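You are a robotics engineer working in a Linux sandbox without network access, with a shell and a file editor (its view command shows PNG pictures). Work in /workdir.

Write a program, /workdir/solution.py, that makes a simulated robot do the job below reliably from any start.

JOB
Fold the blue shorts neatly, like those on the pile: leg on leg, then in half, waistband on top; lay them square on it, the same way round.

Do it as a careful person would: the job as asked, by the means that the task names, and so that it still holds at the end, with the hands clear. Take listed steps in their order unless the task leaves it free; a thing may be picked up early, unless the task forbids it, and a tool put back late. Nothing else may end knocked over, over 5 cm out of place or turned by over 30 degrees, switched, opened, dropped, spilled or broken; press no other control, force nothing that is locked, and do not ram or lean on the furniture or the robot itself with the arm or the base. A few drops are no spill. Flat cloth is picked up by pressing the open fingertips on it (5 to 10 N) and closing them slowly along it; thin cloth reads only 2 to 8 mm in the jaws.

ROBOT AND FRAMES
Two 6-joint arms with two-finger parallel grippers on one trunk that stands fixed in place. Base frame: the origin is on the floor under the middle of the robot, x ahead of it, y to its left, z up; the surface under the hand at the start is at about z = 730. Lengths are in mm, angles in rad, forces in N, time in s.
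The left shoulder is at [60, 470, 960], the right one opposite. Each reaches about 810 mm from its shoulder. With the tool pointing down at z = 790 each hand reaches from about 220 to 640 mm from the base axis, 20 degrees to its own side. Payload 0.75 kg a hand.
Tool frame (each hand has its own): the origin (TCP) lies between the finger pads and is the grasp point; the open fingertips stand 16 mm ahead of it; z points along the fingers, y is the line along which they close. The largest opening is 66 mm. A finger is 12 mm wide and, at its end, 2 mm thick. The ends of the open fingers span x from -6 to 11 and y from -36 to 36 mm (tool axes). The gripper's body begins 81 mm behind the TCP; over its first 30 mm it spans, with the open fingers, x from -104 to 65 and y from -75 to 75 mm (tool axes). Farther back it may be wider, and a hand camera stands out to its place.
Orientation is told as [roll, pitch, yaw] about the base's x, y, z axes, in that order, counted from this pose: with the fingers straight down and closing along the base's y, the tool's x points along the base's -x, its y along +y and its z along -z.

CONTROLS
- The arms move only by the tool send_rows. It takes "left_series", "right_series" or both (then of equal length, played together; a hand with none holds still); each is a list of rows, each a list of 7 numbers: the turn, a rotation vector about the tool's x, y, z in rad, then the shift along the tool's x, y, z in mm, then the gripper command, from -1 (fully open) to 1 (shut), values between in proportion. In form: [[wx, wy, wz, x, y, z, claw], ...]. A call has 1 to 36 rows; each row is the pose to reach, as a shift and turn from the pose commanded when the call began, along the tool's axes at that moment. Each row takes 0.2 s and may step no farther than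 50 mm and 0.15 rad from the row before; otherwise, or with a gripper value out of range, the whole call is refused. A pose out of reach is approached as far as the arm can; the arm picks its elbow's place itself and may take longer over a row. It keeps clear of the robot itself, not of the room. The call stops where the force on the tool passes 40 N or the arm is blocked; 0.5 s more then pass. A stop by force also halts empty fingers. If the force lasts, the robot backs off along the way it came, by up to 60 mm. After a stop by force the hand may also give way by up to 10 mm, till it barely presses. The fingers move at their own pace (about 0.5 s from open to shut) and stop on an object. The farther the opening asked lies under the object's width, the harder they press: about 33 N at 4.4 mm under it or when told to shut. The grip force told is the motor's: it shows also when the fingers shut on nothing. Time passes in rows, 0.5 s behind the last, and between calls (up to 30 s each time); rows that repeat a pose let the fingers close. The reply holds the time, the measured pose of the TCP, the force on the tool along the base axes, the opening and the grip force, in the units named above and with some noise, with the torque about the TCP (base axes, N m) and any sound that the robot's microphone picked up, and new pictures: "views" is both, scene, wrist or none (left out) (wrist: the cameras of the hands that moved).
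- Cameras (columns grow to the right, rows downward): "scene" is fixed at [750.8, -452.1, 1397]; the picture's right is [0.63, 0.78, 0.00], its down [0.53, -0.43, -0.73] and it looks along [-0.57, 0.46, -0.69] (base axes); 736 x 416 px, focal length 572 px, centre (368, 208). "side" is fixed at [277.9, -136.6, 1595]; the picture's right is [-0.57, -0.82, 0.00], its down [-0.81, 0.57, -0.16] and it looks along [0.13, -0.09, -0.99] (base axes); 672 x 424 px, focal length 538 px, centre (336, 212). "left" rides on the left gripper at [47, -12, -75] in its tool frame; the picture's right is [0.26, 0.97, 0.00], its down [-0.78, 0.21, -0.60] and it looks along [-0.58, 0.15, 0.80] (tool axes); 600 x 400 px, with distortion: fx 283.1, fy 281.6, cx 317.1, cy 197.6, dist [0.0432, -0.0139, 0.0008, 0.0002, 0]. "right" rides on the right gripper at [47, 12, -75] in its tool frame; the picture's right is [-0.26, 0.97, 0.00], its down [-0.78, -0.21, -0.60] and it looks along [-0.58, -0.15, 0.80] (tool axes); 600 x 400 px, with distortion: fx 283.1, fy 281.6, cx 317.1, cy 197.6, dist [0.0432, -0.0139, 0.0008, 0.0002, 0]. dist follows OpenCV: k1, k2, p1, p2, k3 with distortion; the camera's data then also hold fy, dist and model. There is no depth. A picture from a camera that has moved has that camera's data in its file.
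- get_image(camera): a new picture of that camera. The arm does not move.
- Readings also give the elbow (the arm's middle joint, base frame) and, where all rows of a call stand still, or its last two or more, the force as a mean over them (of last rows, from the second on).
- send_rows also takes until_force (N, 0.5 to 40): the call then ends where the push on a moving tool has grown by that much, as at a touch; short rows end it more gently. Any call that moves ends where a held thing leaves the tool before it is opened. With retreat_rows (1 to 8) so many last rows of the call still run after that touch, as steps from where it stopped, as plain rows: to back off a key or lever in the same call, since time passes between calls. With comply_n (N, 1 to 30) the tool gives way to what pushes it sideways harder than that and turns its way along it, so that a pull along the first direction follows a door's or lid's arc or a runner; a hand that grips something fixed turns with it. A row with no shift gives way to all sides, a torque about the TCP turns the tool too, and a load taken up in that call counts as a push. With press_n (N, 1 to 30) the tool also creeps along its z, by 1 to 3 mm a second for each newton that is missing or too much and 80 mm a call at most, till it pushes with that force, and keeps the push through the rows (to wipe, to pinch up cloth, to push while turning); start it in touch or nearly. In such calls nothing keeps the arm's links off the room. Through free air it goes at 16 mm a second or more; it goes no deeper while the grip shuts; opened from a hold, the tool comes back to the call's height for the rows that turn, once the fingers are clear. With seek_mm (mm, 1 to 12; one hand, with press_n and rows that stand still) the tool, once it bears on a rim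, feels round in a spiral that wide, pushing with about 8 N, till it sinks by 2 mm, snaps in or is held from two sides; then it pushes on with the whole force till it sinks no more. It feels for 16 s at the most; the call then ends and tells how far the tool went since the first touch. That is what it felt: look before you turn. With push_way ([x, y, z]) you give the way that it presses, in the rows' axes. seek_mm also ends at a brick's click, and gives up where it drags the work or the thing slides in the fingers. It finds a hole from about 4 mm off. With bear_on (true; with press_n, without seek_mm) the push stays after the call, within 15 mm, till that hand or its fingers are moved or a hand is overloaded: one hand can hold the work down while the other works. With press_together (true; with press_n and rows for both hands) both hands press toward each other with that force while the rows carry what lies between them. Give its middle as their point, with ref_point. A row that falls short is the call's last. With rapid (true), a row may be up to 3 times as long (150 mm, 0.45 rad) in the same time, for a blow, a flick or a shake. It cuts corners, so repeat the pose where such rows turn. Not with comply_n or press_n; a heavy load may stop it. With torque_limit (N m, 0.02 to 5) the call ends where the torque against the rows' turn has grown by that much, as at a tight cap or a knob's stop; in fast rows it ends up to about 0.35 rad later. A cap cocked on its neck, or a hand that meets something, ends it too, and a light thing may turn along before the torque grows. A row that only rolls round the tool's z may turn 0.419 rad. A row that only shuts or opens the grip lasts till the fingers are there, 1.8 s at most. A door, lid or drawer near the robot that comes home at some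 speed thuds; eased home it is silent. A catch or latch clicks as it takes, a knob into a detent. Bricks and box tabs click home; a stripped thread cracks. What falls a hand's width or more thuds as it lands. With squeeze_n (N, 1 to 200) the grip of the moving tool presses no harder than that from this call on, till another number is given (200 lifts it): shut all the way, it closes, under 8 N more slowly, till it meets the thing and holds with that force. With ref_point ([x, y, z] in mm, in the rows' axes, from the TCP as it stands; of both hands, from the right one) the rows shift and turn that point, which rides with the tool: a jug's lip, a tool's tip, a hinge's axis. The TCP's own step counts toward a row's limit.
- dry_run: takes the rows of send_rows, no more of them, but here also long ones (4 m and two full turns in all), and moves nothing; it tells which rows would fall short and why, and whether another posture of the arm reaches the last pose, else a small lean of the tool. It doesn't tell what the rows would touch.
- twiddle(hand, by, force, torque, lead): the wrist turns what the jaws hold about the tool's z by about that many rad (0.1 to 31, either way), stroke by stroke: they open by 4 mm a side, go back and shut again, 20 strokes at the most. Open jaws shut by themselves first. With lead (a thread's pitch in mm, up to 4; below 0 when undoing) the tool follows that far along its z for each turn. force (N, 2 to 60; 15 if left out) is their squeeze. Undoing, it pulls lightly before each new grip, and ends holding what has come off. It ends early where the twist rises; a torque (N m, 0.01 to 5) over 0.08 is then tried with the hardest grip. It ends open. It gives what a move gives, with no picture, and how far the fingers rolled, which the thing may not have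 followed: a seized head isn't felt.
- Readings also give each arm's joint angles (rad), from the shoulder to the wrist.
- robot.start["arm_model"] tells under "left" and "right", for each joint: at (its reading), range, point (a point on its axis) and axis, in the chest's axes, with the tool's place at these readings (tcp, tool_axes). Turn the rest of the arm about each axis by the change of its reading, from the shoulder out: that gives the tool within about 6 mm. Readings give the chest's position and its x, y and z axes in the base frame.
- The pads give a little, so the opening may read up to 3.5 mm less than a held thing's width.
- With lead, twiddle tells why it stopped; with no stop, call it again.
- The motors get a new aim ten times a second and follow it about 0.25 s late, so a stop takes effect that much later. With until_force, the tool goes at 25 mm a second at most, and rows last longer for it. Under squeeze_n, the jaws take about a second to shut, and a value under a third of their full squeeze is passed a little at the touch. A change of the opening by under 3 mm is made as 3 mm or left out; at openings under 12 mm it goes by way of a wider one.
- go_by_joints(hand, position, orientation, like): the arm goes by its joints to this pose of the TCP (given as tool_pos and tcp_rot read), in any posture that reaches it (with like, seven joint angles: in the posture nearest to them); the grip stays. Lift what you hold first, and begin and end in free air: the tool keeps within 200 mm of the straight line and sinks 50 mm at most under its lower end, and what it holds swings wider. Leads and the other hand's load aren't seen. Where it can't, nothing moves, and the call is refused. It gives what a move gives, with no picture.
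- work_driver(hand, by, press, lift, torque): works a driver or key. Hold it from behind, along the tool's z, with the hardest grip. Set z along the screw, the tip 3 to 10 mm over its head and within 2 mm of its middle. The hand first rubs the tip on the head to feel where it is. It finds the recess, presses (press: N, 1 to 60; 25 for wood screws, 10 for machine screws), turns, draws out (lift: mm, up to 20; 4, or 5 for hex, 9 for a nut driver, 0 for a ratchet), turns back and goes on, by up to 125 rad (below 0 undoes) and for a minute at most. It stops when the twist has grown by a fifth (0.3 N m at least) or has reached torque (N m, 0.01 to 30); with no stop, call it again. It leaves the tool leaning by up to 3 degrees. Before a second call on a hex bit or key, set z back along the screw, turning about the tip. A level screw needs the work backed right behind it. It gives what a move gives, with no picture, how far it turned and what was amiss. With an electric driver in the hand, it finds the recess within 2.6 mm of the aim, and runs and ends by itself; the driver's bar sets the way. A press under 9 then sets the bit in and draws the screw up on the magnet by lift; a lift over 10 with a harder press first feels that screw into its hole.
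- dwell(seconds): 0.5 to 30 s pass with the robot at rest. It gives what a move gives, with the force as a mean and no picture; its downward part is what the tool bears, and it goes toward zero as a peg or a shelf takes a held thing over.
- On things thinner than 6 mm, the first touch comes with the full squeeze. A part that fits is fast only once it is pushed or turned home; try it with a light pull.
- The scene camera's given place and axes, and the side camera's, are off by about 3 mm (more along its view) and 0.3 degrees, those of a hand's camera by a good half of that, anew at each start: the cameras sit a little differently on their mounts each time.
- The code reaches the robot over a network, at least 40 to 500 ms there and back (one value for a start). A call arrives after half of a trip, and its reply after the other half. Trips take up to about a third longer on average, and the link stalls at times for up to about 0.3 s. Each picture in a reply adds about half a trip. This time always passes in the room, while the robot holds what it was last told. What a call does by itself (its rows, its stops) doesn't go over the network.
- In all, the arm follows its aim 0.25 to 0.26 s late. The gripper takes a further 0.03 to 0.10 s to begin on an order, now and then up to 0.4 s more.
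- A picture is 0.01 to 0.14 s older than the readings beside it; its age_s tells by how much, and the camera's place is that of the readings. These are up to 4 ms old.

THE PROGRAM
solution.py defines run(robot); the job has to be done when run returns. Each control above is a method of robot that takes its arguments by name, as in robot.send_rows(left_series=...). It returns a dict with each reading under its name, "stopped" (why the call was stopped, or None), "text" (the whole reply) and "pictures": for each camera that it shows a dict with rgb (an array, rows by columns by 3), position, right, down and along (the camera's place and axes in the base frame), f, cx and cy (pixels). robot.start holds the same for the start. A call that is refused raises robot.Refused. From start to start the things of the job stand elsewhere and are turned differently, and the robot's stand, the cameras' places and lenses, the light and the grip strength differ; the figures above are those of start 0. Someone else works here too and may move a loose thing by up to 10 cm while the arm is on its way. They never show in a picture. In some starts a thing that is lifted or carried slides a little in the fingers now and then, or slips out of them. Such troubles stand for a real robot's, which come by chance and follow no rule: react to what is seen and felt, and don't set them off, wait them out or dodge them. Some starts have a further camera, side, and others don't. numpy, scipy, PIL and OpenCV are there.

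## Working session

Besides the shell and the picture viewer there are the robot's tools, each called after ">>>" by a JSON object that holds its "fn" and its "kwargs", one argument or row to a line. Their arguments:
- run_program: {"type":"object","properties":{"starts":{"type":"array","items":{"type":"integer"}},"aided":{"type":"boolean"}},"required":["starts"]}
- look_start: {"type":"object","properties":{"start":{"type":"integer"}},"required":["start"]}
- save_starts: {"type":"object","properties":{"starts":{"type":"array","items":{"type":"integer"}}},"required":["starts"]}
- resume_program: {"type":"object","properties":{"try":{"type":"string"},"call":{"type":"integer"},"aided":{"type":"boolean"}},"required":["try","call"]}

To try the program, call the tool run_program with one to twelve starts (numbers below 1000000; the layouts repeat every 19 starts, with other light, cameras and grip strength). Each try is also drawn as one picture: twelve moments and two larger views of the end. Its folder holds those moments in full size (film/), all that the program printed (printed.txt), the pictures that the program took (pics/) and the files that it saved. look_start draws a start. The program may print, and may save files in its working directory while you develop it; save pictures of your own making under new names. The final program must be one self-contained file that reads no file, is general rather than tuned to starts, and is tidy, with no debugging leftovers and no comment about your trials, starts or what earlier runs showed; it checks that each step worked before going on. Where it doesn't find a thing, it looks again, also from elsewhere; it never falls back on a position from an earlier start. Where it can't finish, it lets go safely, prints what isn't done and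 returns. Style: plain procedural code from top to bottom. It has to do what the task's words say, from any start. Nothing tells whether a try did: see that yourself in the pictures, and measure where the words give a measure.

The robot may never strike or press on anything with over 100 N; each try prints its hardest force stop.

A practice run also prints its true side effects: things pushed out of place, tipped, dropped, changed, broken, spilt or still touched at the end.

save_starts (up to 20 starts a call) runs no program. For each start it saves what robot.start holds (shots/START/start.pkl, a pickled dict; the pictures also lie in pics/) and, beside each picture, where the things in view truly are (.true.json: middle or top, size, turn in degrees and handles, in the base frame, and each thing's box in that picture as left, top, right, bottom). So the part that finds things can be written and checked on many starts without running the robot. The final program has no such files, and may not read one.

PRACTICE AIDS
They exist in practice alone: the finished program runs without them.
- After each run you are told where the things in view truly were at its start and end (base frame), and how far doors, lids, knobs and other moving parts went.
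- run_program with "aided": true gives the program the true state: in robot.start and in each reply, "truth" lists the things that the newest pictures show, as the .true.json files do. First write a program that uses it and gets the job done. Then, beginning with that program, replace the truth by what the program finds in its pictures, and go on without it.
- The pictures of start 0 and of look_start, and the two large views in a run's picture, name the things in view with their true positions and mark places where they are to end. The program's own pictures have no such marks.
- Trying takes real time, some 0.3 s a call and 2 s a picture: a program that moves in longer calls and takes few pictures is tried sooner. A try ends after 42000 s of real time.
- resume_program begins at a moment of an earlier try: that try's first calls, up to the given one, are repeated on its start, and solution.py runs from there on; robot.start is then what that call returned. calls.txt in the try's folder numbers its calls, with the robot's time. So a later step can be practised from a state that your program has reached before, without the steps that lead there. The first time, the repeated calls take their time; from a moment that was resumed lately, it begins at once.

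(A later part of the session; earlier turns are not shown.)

```bash
cd /workdir && cat fin/b.py && cat fin/log.py fin/v1.py dev/build.py
```

```text
# ---------------------------------------------------------------- leg on leg

CORNER = {LEFT: np.array([458.0, 198.0]), RIGHT: np.array([28.0, 315.0])}   # the waist's and the hem's
CORNER_YAW = {LEFT: -np.pi, RIGHT: 0.0}
CORNER_INSET = {LEFT: 4.0, RIGHT: 15.0}     # a corner is let go this far short, since brushing it out carries it on


def turn_spread(robot, shorts, pile, centre):
    """Slides the spread shorts through a quarter turn, which brings both corners of one side within reach."""
    for _ in range(6):
        if shorts[2] < 0.45:
            goal, spots, stretch = placed(CENTRE, (615, min(105, centre + 165)), 0.77), {LEFT: (410, 105), RIGHT: (140, -185)}, 26
        else:
            goal, spots, stretch = placed(CENTRE, (580, -40), 1.62), {LEFT: (140, 255), RIGHT: (112, -120)}, 6
        goal = clear_of(pile, SPREAD, goal, 25)
        if shorts[2] > 1.4 and apart(shorts, goal, SPREAD) < 60 and world(shorts, CORNER[RIGHT])[0] > 242:
            return shorts
        poses = swing(shorts, goal, 9)
        slide(robot, SPREAD, poses[:2] + [clear_of(pile, SPREAD, pose, 12) for pose in poses[2:]], spots, TABLE + 2, stretch)
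        shorts = locate(robot, OVER_TURNED, "blue", SPREAD, TABLE + 3, (shorts[2] + 3 * goal[2]) / 4)
    raise Failed("the shorts couldn't be turned")


def grip_corners(robot, shorts):
    """Pinches the near waist corner and the near hem corner. Tells the shorts' pose and how much cloth each hand has bitten."""
    bite, missing = {}, HANDS
    for opening in (34.0, 40.0, 40.0, 46.0):
        edges = {hand: (CORNER[hand], 1, CORNER_YAW[hand], 1.5) for hand in missing}
        try:
            pinch(robot, SPREAD, shorts, edges, TABLE + 2, opening, beside=9, force=7, pace=OPEN, follow=0)
        except Failed as why:
            print("A pinch was cut short:", why)
            release(robot, HANDS, 40.0)
            shorts, missing = locate(robot, OVER_TURNED, "blue", SPREAD, TABLE + 3, shorts[2]), HANDS
            continue
        bite.update({hand: opening - 9 for hand in missing})
        missing = [hand for hand in missing if not holds(hand, 1)]
        if not missing:
            return shorts, bite
        release(robot, missing, 40.0, {hand: 12 * leftward(shorts) for hand in missing})
    raise Failed("the corners couldn't be pinched")


def lead_corners(robot, pose, span, hem, waist, **options):
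    """Leads the held corners, span apart, through stations of (n, height over the table)."""
    ways = {hand: [] for hand in HANDS}
    for stations in zip(hem, waist):
        half = np.sqrt(span ** 2 - distance(*stations) ** 2) / 2
        for hand, u, (n, up) in zip((RIGHT, LEFT), (243 - half, 243 + half), stations):
            ways[hand].append((at_height(world(pose, (u, n)), TABLE + up), pose[2] + CORNER_YAW[hand]))
    carry(robot, ways, **options)
    if not all(holds(hand, 0.7) for hand in HANDS):
        raise Failed("a corner slipped out")


def lengthened(stations, by):
    """Stations of an arc round the centre seam, moved out from it."""
    return np.array(stations) * (1 + by / np.linalg.norm(stations, axis=1, keepdims=True))


def far_half(views, guess):
    """The pose of the half that lies still, from its outer edges."""
    points = edge_points(views, "blue", TABLE + 3)
    pose = refine(points[local(guess, points)[:, 1] < -150], HALVED, guess, (45, 12))
    return guess if pose is None else pose


def fold_leg_on_leg(robot, shorts):
    """Draws the shorts nearer by the corners of the near half, and lays that half over on the far one."""
    shorts, bite = grip_corners(robot, shorts)
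    free = {hand: CORNER[hand][1] - bite[hand] for hand in HANDS}
    span = np.hypot(CORNER[LEFT][0] - CORNER[RIGHT][0], free[LEFT] - free[RIGHT]) + 12
    pose = placed(CENTRE, (375, world(shorts, CENTRE)[1]), (shorts[2] + np.pi / 2) / 2)
    rise = ([(125, 135), (195, 255), (110, 280)], [(40, 80), (102, 160), (58, 180)])
    fall = ([(10, 282), (-40, 260), (-120, 203), (-200, 128)], [(5, 175), (-26, 156), (-70, 120), (-118, 78)])
    for hem, waist in (rise, fall):
        lead_corners(robot, pose, span, lengthened(hem, free[RIGHT] - 294), lengthened(waist, free[LEFT] - 177), hold=2, views="both")
        views = last_views()
        pose = far_half(views, pose)

    corners = {RIGHT: np.array([0.0, -318.0]), LEFT: np.array([481.0, -198.0])}
    for hand in HANDS:
        offset = offset_seen(views, hand, HALVED, pose, corners[hand], TABLE + 3)
        if offset is not None:
            corners[hand] += offset @ axes(pose[2]).T
    pose = placed(CENTRE, world(pose, ((corners[LEFT][0] + corners[RIGHT][0]) / 2, 0)), pose[2])
    hem, waist = (corners[hand][1] + CORNER_INSET[hand] + bite[hand] / 2 for hand in (RIGHT, LEFT))
    trim(HANDS)
    lead_corners(robot, pose, span, [(hem + 26, 62), (hem + 8, 30)], [(waist + 18, 42), (waist + 6, 25)], hold=1)
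    trim(HANDS)
    lead_corners(robot, pose, span, [(hem, 15)], [(waist, 15)], hold=1)
    release(robot, HANDS, 30.0, {hand: -50 * leftward(pose) for hand in HANDS}, (0, 0, 0, 0, 2))
    return locate(robot, OVER_CROSSWISE, "blue", HALVED, TABLE + 4, pose[2])


def turn_back(robot, halved, pile, centre):
    """Slides the halved shorts back to lie the pile's way round, and to the left."""
    goal = np.array([228.0, min(288, centre + 405), 0.0])
    for _ in range(4):
        poses = glide(halved, goal, (225, -135), 10)
        poses[1:] = [clear_of(pile, HALVED, pose, 12) for pose in poses[1:]]
        slide(robot, HALVED, poses, {LEFT: (390, -75), RIGHT: (95, -165)}, TABLE + 5, 12)
        halved = locate(robot, OVER_HALVED, "blue", HALVED, TABLE + 4, halved[2] / 4)
        if apart(halved, goal, HALVED) < 45:
            return halved
    raise Failed("the halved shorts couldn't be turned back")


# ---------------------------------------------------------------- moving the pile

def dragged(pile, spot, place):
    """Where the pile ends when a fingertip on this spot draws it straight to the place: it trails like a cart."""
    step = (place - world(pile, spot)) / 12
    for _ in range(12):
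        arm = (spot - MIDDLE) @ axes(pile[2])
        pile = placed(spot, world(pile, spot) + step, pile[2] + (arm[0] * step[1] - arm[1] * step[0]) / (105 ** 2 + arm @ arm))
    return pile


def drag_fault(pile, goal, spot):
    """How ill a spot serves for dragging: by the miss at the end, by lying behind the middle, or by being hard to reach."""
    start, end = world(pile, spot), world(goal, spot)
    lead = (spot - MIDDLE) @ axes(pile[2]) @ (end - start)
    cramped = any(place[0] < 262 or distance(place, SHOULDER[RIGHT][:2]) > 575 for place in (start, end))
    return apart(dragged(pile, spot, end), goal, FOLDED) - lead / 2000 + 1000 * cramped


def drag_pile(robot, pile, goal):
    """Draws the pile towards a pose with the right hand's fingertips pressed on it. Tells where it ends."""
    spots = grid(np.arange(30.0, 250, 6), np.arange(-280.0, -30, 8)).reshape(-1, 2)
    spot = min(spots[outside(FOLDED, spots) < -32], key=lambda tried: drag_fault(pile, goal, tried))
    start, end = world(pile, spot), world(goal, spot)
    lag = 8 * (end - start) / max(distance(start, end), 1)
    try:
        hover(robot, {RIGHT: (start, 0.0, 14.0, (0, 0))}, PILE_TOP)
        settle(robot, [RIGHT], 4)
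        touch(robot, [RIGHT], PILE_TOP)
        move(robot, {RIGHT: [(at_height(end + lag, PILE_TOP + 6),)]}, 25, hold=1, press_n=5)
        note_sinking([RIGHT])
    except Failed as why:
        print("Dragging the pile was cut short:", why)
    release(robot, [RIGHT], 14.0)
    guess = placed(spot, where(RIGHT)[0][:2], (pile[2] + goal[2]) / 2)
    return locate(robot, over_pile(guess), "red", FOLDED, PILE_EDGE, guess[2])


def fetch_pile(robot, pile, halved):
    """Draws the pile up beside the halved shorts, where both hands reach over it, turned so that it can be pushed back."""
    near_corner = np.array([np.clip(pile[0] - 15, 230, 250), world(halved, (10, -350))[1]])
    way_home = pile[:2] - near_corner
    goal = np.r_[near_corner, np.clip(np.arctan2(way_home[0], -way_home[1]), halved[2] + 0.04, halved[2] + 0.15)]
    for stroke in range(5):
        pile = drag_pile(robot, pile, goal + [0, 0.04 * (pile[1] - goal[1]), 0])
        room_for_a_finger = local(halved, world(pile, (200, -5)))[1] < -312
        if apart(pile, goal, FOLDED[:2]) < 20 + 6 * stroke and room_for_a_finger:
            return pile
    raise Failed("the pile couldn't be brought near")


def steered(pile, home):
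    """Poses on the way home for a pile that is pushed on its left side: it goes only to its right, along two gentle arcs."""
    goal = world(home, MIDDLE)
    step = -local(pile, goal)[1] / 10 + MIDDLE[1] / 10
    bends = np.linspace(-1, 1, 21) * step / 420
    courses = []
    for first, second in grid(bends, bends).reshape(-1, 2):
        poses = [pile]
        for bend in [first] * 5 + [second] * 5:
            middle = world(poses[-1], MIDDLE) - step * leftward(poses[-1] + [0, 0, bend / 2])
            poses.append(placed(MIDDLE, middle, poses[-1][2] + bend))
        courses.append(poses)
    return min(courses, key=lambda poses: distance(world(poses[-1], MIDDLE), goal) + 50 * abs(poses[-1][2] - home[2]))


def pusher(pile, gap, z):
    """The open right hand at a gap from the pile's left side, leaning away from what lies on top."""
    tip = at_height(world(pile, (MIDDLE[0] - 3, gap)), z)
    tools = [pointing(pile[2] + np.pi / 2, tilt, pile[2] - np.pi / 2) for tilt in np.arange(0.48, -0.3, -0.02)]
    return tip, first_in_reach(RIGHT, tip, tools, 12), OPEN


def push_pile(robot, poses):
    try:
        move(robot, {RIGHT: [pusher(poses[0], 34, 900), pusher(poses[0], 34, TABLE + 13)]}, hold=1)
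        settle(robot, [RIGHT], 4)
        move(robot, {RIGHT: [pusher(pose, 0, TABLE + 11) for pose in poses]}, 25, hold=1)
    except Failed as why:
        print("Pushing the pile was cut short:", why)
    tip = state["plan"][RIGHT][0]
    move(robot, {RIGHT: [(tip + at_height(back * leftward(poses[-1]), up),) for back, up in ((30, 12), (45, 160))]})


def return_pile(robot, pile, home, colour, z):
    """Pushes the pile back to where it stood, watching the top shorts, whose colour and level are given."""
    go_to(robot, {LEFT: ASIDE[LEFT]})
    top = locate(robot, over_pile(pile), colour, FOLDED, z, pile[2])
    under, twist = (local(top, pile[:2]), pile[2] - top[2]) if colour == "blue" else ((0, 0), 0)
    for _ in range(5):
        pile = np.r_[world(top, under), top[2] + twist]
        to_go = MIDDLE[1] - local(pile, world(home, MIDDLE))[1]
        if to_go < 20:
            break
        poses = steered(pile, home)[:7 if to_go > 250 else None]
        push_pile(robot, poses)
        top = locate(robot, over_pile(poses[-1]), colour, FOLDED, z, poses[-1][2])
    if distance(world(pile, MIDDLE), world(home, MIDDLE)) > 45 or abs(pile[2] - home[2]) > 0.45:
        raise Failed("the pile isn't quite back in its place")


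# ---------------------------------------------------------------- in half, onto the pile

FOLD_LINE = 224.0
FOLD_EDGES = {LEFT: (np.array([FOLD_LINE, 0.0]), 1, 0.0, 4), RIGHT: (np.array([FOLD_LINE, -283.0]), -1, 0.0, 4)}
FOLD_GRIPS = ((46.0, 9), (54.0, 10), (60.0, 11))     # opening, and how far beside the edge the outer finger lands
FLAP_END = {LEFT: 288.0, RIGHT: 276.0}      # where the waist would end on the pile if the pinch took up no cloth
FOLD_SPREAD = {LEFT: 2.0, RIGHT: -3.0}      # the hands keep the fold taut
DRAPE = ((223, 240), (193, 170), (100, 90), (45, 35), (0, 16))   # how far the hands are from their last place, and over the pile
LET_GO = (56.0, 50, (0, 0, 2, 4, 6))


def lift_fold_line(robot, halved):
    """Pinches both ends of the line of the second fold, and lifts them. Tells the shorts' pose and the spots that are held."""
    for opening, beside in FOLD_GRIPS:
        try:
            pinch(robot, HALVED, halved, FOLD_EDGES, TABLE + 5, opening, beside, force=9, pace=8, follow=0.45)
            spots = {hand: local(halved, where(hand)[0][:2]) for hand in HANDS}
            if all(holds(hand, 2.8) for hand in HANDS):
                ways = {hand: [(at_height(world(halved, spots[hand]), TABLE + up), halved[2]) for up in (14, 50, 140)] for hand in HANDS}
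                carry(robot, {hand: way[1:] for hand, way in ways.items()}, hold=1, views="both")
                if all(holds(hand, 2) for hand in HANDS):
                    return halved, spots
                carry(robot, {hand: way[:1] for hand, way in ways.items()})
        except Failed as why:
            print("A pinch was cut short:", why)
        release(robot, HANDS, 50.0, {LEFT: 45 * leftward(halved), RIGHT: -35 * leftward(halved)}, (4, 6, 8, 8, 10))
        halved = locate(robot, OVER_HALVED, "blue", HALVED, TABLE + 4, halved[2])
    raise Failed("the halved shorts couldn't be lifted")


def lay_on_pile(robot, halved, pile):
    """Carries the shorts over the pile, hanging from their fold line, and lays them on it from the far side. Tells the pile's pose."""
    halved, spots = lift_fold_line(robot, halved)
    views = last_views()
    if mismatch(views, "red", FOLDED, pile, PILE_EDGE) > 0.15:
        moved = find(views, "red", FOLDED, PILE_EDGE, pile[2])
        pile = pile if moved is None else moved
    last = {hand: np.array([FLAP_END[hand] - LENGTH, FOLD_SPREAD[hand]]) + spots[hand] for hand in HANDS}
    clear = LENGTH - min(spot[0] for spot in spots.values()) + 8

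    def lead(stations, hold):
        carry(robot, {hand: [(at_height(world(pile, last[hand] + [ahead, 0]), PILE_TOP + up), pile[2]) for ahead, up in stations]
                      for hand in HANDS}, hold=hold)
        if not all(holds(hand, 1.5) for hand in HANDS):
            raise Failed("the shorts slipped out")

    carry(robot, {hand: [(at_height(world(halved, spots[hand]), PILE_TOP + clear), halved[2])] for hand in HANDS})
    lead([(DRAPE[0][0], clear)], 2)
    lead(DRAPE[:2], 1)
    trim(HANDS)
    lead(DRAPE[2:-1], 1)
    trim(HANDS)
    lead(DRAPE[-1:], 1)
    release(robot, HANDS, LET_GO[0], {LEFT: LET_GO[1] * leftward(pile), RIGHT: -LET_GO[1] * leftward(pile)}, LET_GO[2])
    return pile


def overhangs(views, pile):
    """How far the blue edges stand out over the pile's, at two places on each side; unseen places are left out."""
    u, n = local(pile, edge_points(views, "blue", PACKET_EDGE)).T
    sides = {"near": (2 - u, n, (-50, -240)), "far": (u - 279, n, (-45, -160)),
             "left": (n + 6, u, (60, 230)), "right": (-301 - n, u, (50, 130))}
    found = []
    for name, (out, along, middles) in sides.items():
        for middle in middles:
            chosen = out[(np.abs(along - middle) < 25) & (np.abs(out) < 60)]
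            if len(chosen) > 4:
                found.append((name, np.median(chosen)))
    return found


def check_square(robot, pile):
    found = overhangs(look(robot, *round_pile(pile)), pile)
    if len({name for name, _ in found}) < 3:
        raise Failed("the folded shorts aren't seen to lie on the pile")
    name, worst = max(found, key=lambda side: abs(side[1]))
    if abs(worst) > 25:
        raise Failed(f"the shorts' {name} edge lies {abs(worst):.0f} mm off the pile's")


# ---------------------------------------------------------------- the job

def let_go(robot):
    """Lowers what the hands still hold, opens them and takes them up and aside."""
    try:
        holding = [hand for hand in HANDS if holds(hand, 0.7) and state["plan"][hand][0][2] > PILE_TOP + 45]
        if holding:
            plans = {hand: state["plan"][hand] for hand in holding}
            tips = {hand: at_height(tip, PILE_TOP + 40) for hand, (tip, _, _) in plans.items()}
            move(robot, {hand: [(tips[hand], within_reach(hand, tips[hand], plans[hand][1]))] for hand in holding}, 30)
        low = [hand for hand in HANDS if state["plan"][hand][0][2] < 900]
        if low:
            release(robot, low, 50.0)
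        go_to(robot, ASIDE)
    except Failed as why:
        print("The hands couldn't be taken aside:", why)


def run(robot):
    start = robot.start
    state.update(reply=start, model=start["arm_model"], cameras=list(start["pictures"]), aim={}, trim={})
    state["plan"] = {hand: (None, None, OPEN) for hand in HANDS}
    state["error"] = {camera: np.zeros(len(ARM_DOUBT if camera in HANDS else MOUNT_DOUBT)) for camera in state["cameras"]}
    for hand in HANDS:
        take_bearings(hand)

    home, top = None, ("red", PILE_EDGE)
    try:
        shorts, pile = survey(robot)
        centre = world(shorts, CENTRE)[1]
        shorts = turn_spread(robot, shorts, pile, centre)
        halved = fold_leg_on_leg(robot, shorts)
        halved = turn_back(robot, halved, pile, centre)
        home = pile = locate(robot, over_pile(pile), "red", FOLDED, PILE_EDGE, pile[2])
        pile = fetch_pile(robot, pile, halved)
        pile, top = lay_on_pile(robot, halved, pile), ("blue", PACKET_EDGE)
        check_square(robot, pile)
    except Failed as why:
        print("The shorts don't lie neatly folded on the pile:", why)
        let_go(robot)

    if home is not None:
        try:
            return_pile(robot, pile, home, *top)
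        except Failed as why:
            print("The pile isn't put back:", why)
            let_go(robot)


# ======== dev wrapper ========
import time, pickle, sys, functools
DBG = {"n": 0, "t0": time.time(), "last": None}
np.set_printoptions(suppress=True, precision=1, linewidth=200)
def P(*a):
    with open("log.txt", "a") as f: print(*a, file=f)
def deg(p): return None if p is None else np.round(np.asarray(p) * [1, 1, 57.3], 1)
def truth():
    r = DBG.get("truth") or []
    t = [t for t in r if t["name"] == "blue shorts"]
    return np.array(t[0]["own_corners"])[:, :2] if t else np.full((4, 2), np.nan)
class Spy:
    def __init__(s, robot): s.r, s.start, s.Refused = robot, robot.start, robot.Refused
    def __getattr__(s, name):
        def call(**k):
            r = getattr(s.r, name)(**k); DBG["n"] += 1
            if r.get("truth"): DBG["truth"] = r["truth"]
            if r.get("pictures"):
                d = {a: b for a, b in r.items() if a != "pictures"}; d["pictures"] = {c: {a: b for a, b in p.items() if a != "rgb"} for c, p in r["pictures"].items()}
                with open("replies.pkl", "ab") as f: pickle.dump((DBG["n"], DBG.get("stage"), d), f)
            if name == "send_rows":
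                old, state["reply"] = state["reply"], r; note([h for h in HANDS if h + "_series" in k])
            return r
        return call
def note(hands):
    r = state["reply"]; names = []; f = sys._getframe(3)
    while f and f.f_code.co_name != "run": names.append(f.f_code.co_name); f = f.f_back
    s = f"[{DBG['n']}] {'<'.join(n for n in names if n not in ('move', 'carry', 'wrapped', 'go_to'))[:30]} t={r['t']:.1f} real={time.time()-DBG['t0']:.0f}" + (f" STOP={r['stopped']}" if r["stopped"] else "")
    for h in hands:
        p, R = where(h); c = state["plan"][h]
        s += f" | {h[0]} {p.round().astype(int)} d={(p-c[0]).round().astype(int)} tilt={np.degrees(np.arccos(min(-R[2,2],1))):.0f} roll={np.degrees(R[2,1]):.1f} Fz={r[h+'_force'][2]} w={r[h+'_grip_width']}/{r[h+'_gripper_force']:.0f}"
    for t in (r.get("truth") or []):
        if t.get("name") == "blue shorts": k = f"{np.array(t['own_corners']).astype(int).tolist()} neck {np.array(t['neck']).astype(int)} top {t['top_z']}"
        elif "folded red" in t.get("name", ""): k = f"{t['centre']} {t['yaw'] + 90}"
        else: continue
        if k != DBG.get(t["name"]): s += "\n      T " + t["name"][:11] + " " + k
        DBG[t["name"]] = k
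    ex = " | ".join(l for l in r["text"].split("\n") if not l.startswith(("left_", "right_", "chest", "t:")) and "joints allow" not in l and not (l.startswith("stops so far") and not r["stopped"]))
    if ex: s += "\n      TEXT " + ex[:400]
    P(s)
def keep(name, **k):
    P("KEEP", name, "after call", DBG["n"]); DBG["stage"] = name
    pickle.dump(({a: b for a, b in state.items() if a != "reply"}, k, DBG["n"], state["reply"]["t"], {a: b for a, b in state["reply"].items() if a != "pictures"}), open(name + ".pkl", "wb"))
def spy_on(name, after):
    f = globals()[name]
    def wrapped(*a, **k):
        r = f(*a, **k); after(r, *a); return r
    globals()[name] = wrapped
def seen(tag, pose): P("SEEN", tag, deg(pose), "corners", local(pose, truth()).round().tolist())
spy_on("calibrate", lambda r, *a: P("calibrate", deg(r[1]), round(r[2], 2)))
spy_on("survey", lambda r, *a: (P("survey", deg(r[0]), "pile", world(r[1], MIDDLE), deg(r[1])), keep("surveyed", shorts=r[0], pile=r[1])))
spy_on("mismatch", lambda r, *a: P("mismatch", a[1], round(r, 3), sys._getframe(2).f_code.co_name))
spy_on("locate", lambda r, *a: seen("locate " + a[2], r))
spy_on("offset_seen", lambda r, *a: P("offset", a[1], r))
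spy_on("far_half", lambda r, *a: seen("far half", r))
spy_on("turn_spread", lambda r, *a: keep("turned", shorts=r))
spy_on("fold_leg_on_leg", lambda r, *a: (seen("HALVED", r), keep("halved", halved=r)))
spy_on("turn_back", lambda r, *a: (seen("BACK", r), keep("back", halved=r)))
spy_on("drag_pile", lambda r, *a: P("DRAG from", deg(a[1]), "goal", deg(a[2]), "got", deg(r)))
spy_on("fetch_pile", lambda r, *a: keep("fetched", pile=r, halved=a[2], home=a[1]))
spy_on("lift_fold_line", lambda r, *a: (P("TIPS", r[1], [state["reply"][h + "_grip_width"] for h in HANDS]), keep("held", halved=r[0], spots=r[1])))
spy_on("lay_on_pile", lambda r, *a: keep("laid", pile=r))
spy_on("overhangs", lambda r, *a: (P("OVER", [(n, round(v)) for n, v in r]), seen("PACKET", a[1]), keep("measured", pile=a[1])))
spy_on("steered", lambda r, *a: P("STEER from", world(a[0], MIDDLE), deg(a[0])[2], "home", world(a[1], MIDDLE), deg(a[1])[2], "plan", world(r[6], MIDDLE), deg(r[6])[2], world(r[-1], MIDDLE), deg(r[-1])[2]))
_print = print
def print(*a, **k):
    if not k: P("PRINT", *a)
    _print(*a, **k)
KEY = {KEYS}
plain_run = run
def run(robot):
    k = KEY.get(tuple(round(v) for v in robot.start["left_tool_pos"]), -1)
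    v = VARIANTS.get(k, {}); P("VARIANT", k, v); globals().update(v)
    if "FOLD_LINE" in v:
        for h in HANDS: FOLD_EDGES[h][0][0] = FOLD_LINE
    plain_run(Spy(robot))
VARIANTS = {9: dict(FOLD_GRIPS=((40.0, 8), (54.0, 10), (60.0, 11))), 12: dict(DRAPE=((223, 240), (203, 160), (110, 85), (50, 32), (0, 12)))}
import sys, pickle
K={tuple(round(v) for v in pickle.load(open(f'/workdir/shots/{i}/start.pkl','rb'))['left_tool_pos']):i for i in range(19)}
s=''.join(open(f).read() for f in sys.argv[1:]).replace('{KEYS}',repr(K))
open('/workdir/solution.py','w').write(s); compile(s,'s','exec')
```

```bash
cd /workdir && sed -n 318,395p fin/a.py && python dev/build.py fin/a.py fin/b.py fin/log.py fin/v1.py
```

```text
        errors, shorts = unpack(x)
        found = [on_plane(view, lines, TABLE + 3, errors[view["camera"]]) for view, lines in zip(views, chosen)]
        return [(outside(SPREAD, local(shorts, places)), span) for places, span in found]

    def residuals(x, chosen, weight):
        return np.concatenate([weight * gap / (span + 0.5) for gap, span in misfits(x, chosen)] + [x[:-3]])

    x = np.zeros(cuts[-1] + 3)
    every = [view["lines"]["blue"][::1 + len(view["lines"]["blue"]) // 100] for view in views]
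    for gate, weight in ((70, 0.1), (12, 0.3)):
        chosen = [lines[(np.abs(gap) < gate) & (span < 3.5)] for lines, (gap, span) in zip(every, misfits(x, every))]
        x = least_squares(residuals, x, loss="soft_l1", max_nfev=25, args=(chosen, weight)).x
    return *unpack(x), np.median(np.abs(np.concatenate([gap for gap, _ in misfits(x, every)])))


# ---------------------------------------------------------------- reach

def pointing(yaw, tilt=0.0, toward=0.0):
    """The tool whose fingers close across the direction yaw, tilted from straight down towards a direction."""
    return turn(tilt * at_height(unit(toward - np.pi / 2), 0)) @ turn([0, 0, yaw]) @ FINGERS_DOWN


def bearing(hand, place):
    return np.arctan2(place[1] - SHOULDER[hand][1], place[0] - SHOULDER[hand][0])


def spare_reach(hand, tip, tool):
    """By how much the wrist stays inside the space that shoulder and elbow can bring it to."""
    wrist = tip - 216 * tool[:, 2] - SHOULDER[hand]
    out, up = np.hypot(wrist[0], wrist[1]), wrist[2]
    if np.arctan2(up, out) > 0.152:
        return 604 - np.hypot(out, up)
    return 300 - np.hypot(max(out - 302.4, 0), up - 46.3)


def first_in_reach(hand, tip, tools, margin):
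    return tools[np.argmax([min(spare_reach(hand, tip, tool), margin) for tool in tools])]


def leaning(hand, tip, yaw, level=False):
    """The most upright tool that reaches the point and clears the robot; with level, both fingertips stay at one height."""
    toward, tilts = bearing(hand, tip), np.arange(0, 0.86 if level else 1.45, 0.01)
    by_the_trunk = tip[0] < 255 and tip[2] < 880 and spare_reach(hand, tip, FINGERS_DOWN) > 40
    if by_the_trunk and not (level and abs(np.sin(yaw)) > 0.8):
        toward, tilts = np.pi, [min((255 - tip[0]) / 105, 0.6)]
    towards = [toward]
    if level:
        square = yaw if np.cos(toward - yaw) > 0 else yaw + np.pi
        towards = square + np.array([0, 0.15, 0.3, 0.5]) * np.arcsin(np.sin(toward - square))
    for way in towards:
        tool = first_in_reach(hand, tip, [pointing(yaw, tilt, way) for tilt in tilts], 26 if level else 16)
        if spare_reach(hand, tip, tool) >= 22:
            break
    return tool


def within_reach(hand, tip, tool):
    """The tool, leant away from the shoulder as far as the reach needs."""
    axis = at_height(unit(bearing(hand, tip) - np.pi / 2), 0)
    return first_in_reach(hand, tip, [turn(tilt * axis) @ tool for tilt in np.arange(0, 0.6, 0.01)], 16)


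# ---------------------------------------------------------------- moving

def take_bearings(hand):
    """Starts the hand's plan afresh from where it stands."""
    (tip, tool), (true_tip, true_tool) = reading(hand, state["reply"]), where(hand)
    state["aim"][hand] = (tip, tool)
    state["plan"][hand] = (true_tip, true_tool, state["plan"][hand][2])
    state["trim"][hand] = (tip - true_tip, tool @ true_tool.T)


def play(robot, paths, views=None, **options):
    """Runs rows of (fingertip place, tool, opening) for each hand."""
    count = max(len(path) for path in paths.values())
    paths = {hand: path + path[-1:] * (count - len(path)) for hand, path in paths.items()}
    for first in range(0, count, 36):
        series = {"views": views} if views and first + 36 >= count else {}
```

>>> {"fn": "run_program", "kwargs": {
  "starts": [1,7,13,16,9,12],
  "aided": true
}}

```text
start 1: the program ran to its end; ended at 160 s after 82 calls; force stops 0; side effects: none; picture: runs/025_start1/film.png
truly, at the start (base frame, mm): blue shorts middle [420.0, 82.0, 733.0], its own corners (two of the hem, then the upper outer ends) [[181.0, 398.0, 737.0], [183.0, -236.0, 736.0], [662.0, -115.0, 737.0], [660.0, 277.0, 741.0]], the middle of its top edge [662.0, 83.0, 732.0], 100% lying open
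truly, at the end (base frame, mm): blue shorts middle [337.0, -443.0, 771.0], its own corners (two of the hem, then the upper outer ends) [[358.0, -621.0, 750.0], [405.0, -619.0, 762.0], [487.0, -504.0, 763.0], [494.0, -508.0, 783.0]], the middle of its top edge [500.0, -316.0, 772.0], 32% lying open; folded red shorts middle [362.0, -454.0, 754.0], turned -93.0 degrees; folded grey shorts middle [353.0, -451.0, 738.0], turned -96.0 degrees

start 7: the program ran to its end; ended at 200 s after 96 calls; force stops 0; side effects: none; picture: runs/025_start7/film.png
truly, at the start (base frame, mm): blue shorts middle [428.0, -60.0, 733.0], its own corners (two of the hem, then the upper outer ends) [[190.0, 257.0, 736.0], [190.0, -377.0, 736.0], [670.0, -258.0, 737.0], [669.0, 135.0, 740.0]], the middle of its top edge [670.0, -60.0, 732.0], 100% lying open; folded red shorts middle [412.0, -569.0, 754.0], turned -100.0 degrees; folded grey shorts middle [408.0, -561.0, 738.0], turned -102.0 degrees
truly, at the end (base frame, mm): blue shorts middle [412.0, -565.0, 774.0], its own corners (two of the hem, then the upper outer ends) [[443.0, -740.0, 762.0], [451.0, -753.0, 760.0], [553.0, -653.0, 752.0], [546.0, -636.0, 788.0]], the middle of its top edge [571.0, -464.0, 767.0], 30% lying open; short hedge middle [355.0, 495.0, 746.0], turned -92.0 degrees; short hedge middle [407.0, 490.0, 746.0], turned -93.0 degrees; folded red shorts middle [421.0, -577.0, 754.0], turned -97.0 degrees; short hedge middle [459.0, 500.0, 746.0], turned -88.0 degrees; folded grey shorts middle [415.0, -570.0, 738.0], turned -100.0 degrees; short hedge middle [511.0, 492.0, 746.0], turned -88.0 degrees; short hedge middle [563.0, 502.0, 746.0], turned -91.0 degrees

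start 13: the program ran to its end; ended at 189 s after 98 calls; force stops 0; side effects: none; picture: runs/025_start13/film.png
truly, at the start (base frame, mm): blue shorts middle [428.0, -110.0, 733.0], its own corners (two of the hem, then the upper outer ends) [[190.0, 207.0, 736.0], [190.0, -427.0, 736.0], [670.0, -308.0, 737.0], [669.0, 85.0, 740.0]], the middle of its top edge [670.0, -110.0, 732.0], 100% lying open
truly, at the end (base frame, mm): blue shorts middle [386.0, -620.0, 772.0], its own corners (two of the hem, then the upper outer ends) [[390.0, -811.0, 750.0], [435.0, -809.0, 761.0], [528.0, -684.0, 765.0], [534.0, -684.0, 784.0]], the middle of its top edge [548.0, -494.0, 770.0], 32% lying open; short hedge middle [407.0, 440.0, 746.0], turned -93.0 degrees; folded red shorts middle [399.0, -644.0, 754.0], turned -96.0 degrees; short hedge middle [459.0, 450.0, 746.0], turned -88.0 degrees; folded grey shorts middle [392.0, -637.0, 738.0], turned -99.0 degrees

start 16: the program ran to its end; ended at 196 s after 100 calls; force stops 0; side effects: none; picture: runs/025_start16/film.png
truly, at the start (base frame, mm): blue shorts middle [428.0, -110.0, 733.0], its own corners (two of the hem, then the upper outer ends) [[190.0, 207.0, 736.0], [190.0, -427.0, 736.0], [670.0, -308.0, 737.0], [669.0, 85.0, 740.0]], the middle of its top edge [670.0, -110.0, 732.0], 100% lying open
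truly, at the end (base frame, mm): blue shorts middle [428.0, -627.0, 771.0], its own corners (two of the hem, then the upper outer ends) [[499.0, -793.0, 767.0], [526.0, -780.0, 767.0], [590.0, -656.0, 760.0], [593.0, -664.0, 780.0]], the middle of its top edge [564.0, -472.0, 772.0], 31% lying open; short hedge middle [355.0, 445.0, 746.0], turned -92.0 degrees; short hedge middle [407.0, 440.0, 746.0], turned -93.0 degrees; short hedge middle [459.0, 450.0, 746.0], turned -88.0 degrees; short hedge middle [511.0, 442.0, 746.0], turned -88.0 degrees; folded red shorts middle [452.0, -651.0, 754.0], turned -83.0 degrees; folded grey shorts middle [445.0, -650.0, 738.0], turned -86.0 degrees; short hedge middle [563.0, 452.0, 746.0], turned -91.0 degrees; short hedge middle [615.0, 445.0, 746.0], turned -88.0 degrees

start 9: the program ran to its end; ended at 160 s after 84 calls; force stops 0; side effects: none; picture: runs/025_start9/film.png
truly, at the start (base frame, mm): blue shorts middle [428.0, 40.0, 733.0], its own corners (two of the hem, then the upper outer ends) [[190.0, 357.0, 736.0], [190.0, -277.0, 736.0], [670.0, -158.0, 737.0], [669.0, 235.0, 740.0]], the middle of its top edge [670.0, 40.0, 732.0], 100% lying open
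truly, at the end (base frame, mm): blue shorts middle [408.0, -393.0, 774.0], its own corners (two of the hem, then the upper outer ends) [[468.0, -599.0, 771.0], [414.0, -230.0, 733.0], [579.0, -410.0, 758.0], [539.0, -503.0, 775.0]], the middle of its top edge [522.0, -308.0, 780.0], 35% lying open; folded red shorts middle [402.0, -475.0, 754.0], turned -87.0 degrees; folded grey shorts middle [394.0, -476.0, 738.0], turned -89.0 degrees; short hedge middle [355.0, 595.0, 746.0], turned -92.0 degrees; short hedge middle [407.0, 590.0, 746.0], turned -93.0 degrees; short hedge middle [459.0, 600.0, 746.0], turned -88.0 degrees; short hedge middle [511.0, 592.0, 746.0], turned -88.0 degrees
truly, parts that move: lounge door latch bolt slides from 0 (shut) to 12 (open) mm: -0 at the start, -0 to -0 on the way, -0 at the end
The shorts don't lie neatly folded on the pile: the shorts' left edge lies 46 mm off the pile's

start 12: the program ran to its end; ended at 235 s after 122 calls; force stops 0; side effects: wash pile tipped; wash pile on the floor; wash pile was pushed out of place; picture: runs/025_start12/film.png
truly, at the start (base frame, mm): blue shorts middle [478.0, -60.0, 733.0], its own corners (two of the hem, then the upper outer ends) [[240.0, 257.0, 736.0], [240.0, -377.0, 736.0], [720.0, -258.0, 737.0], [719.0, 135.0, 740.0]], the middle of its top edge [720.0, -60.0, 732.0], 100% lying open
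truly, at the end (base frame, mm): blue shorts middle [444.0, -586.0, 758.0], its own corners (two of the hem, then the upper outer ends) [[489.0, -738.0, 747.0], [529.0, -737.0, 748.0], [578.0, -655.0, 749.0], [600.0, -650.0, 766.0]], the middle of its top edge [596.0, -465.0, 755.0], 30% lying open; folded red shorts middle [468.0, -585.0, 738.0], turned -91.0 degrees
The shorts don't lie neatly folded on the pile: the shorts' left edge lies 26 mm off the pile's
```

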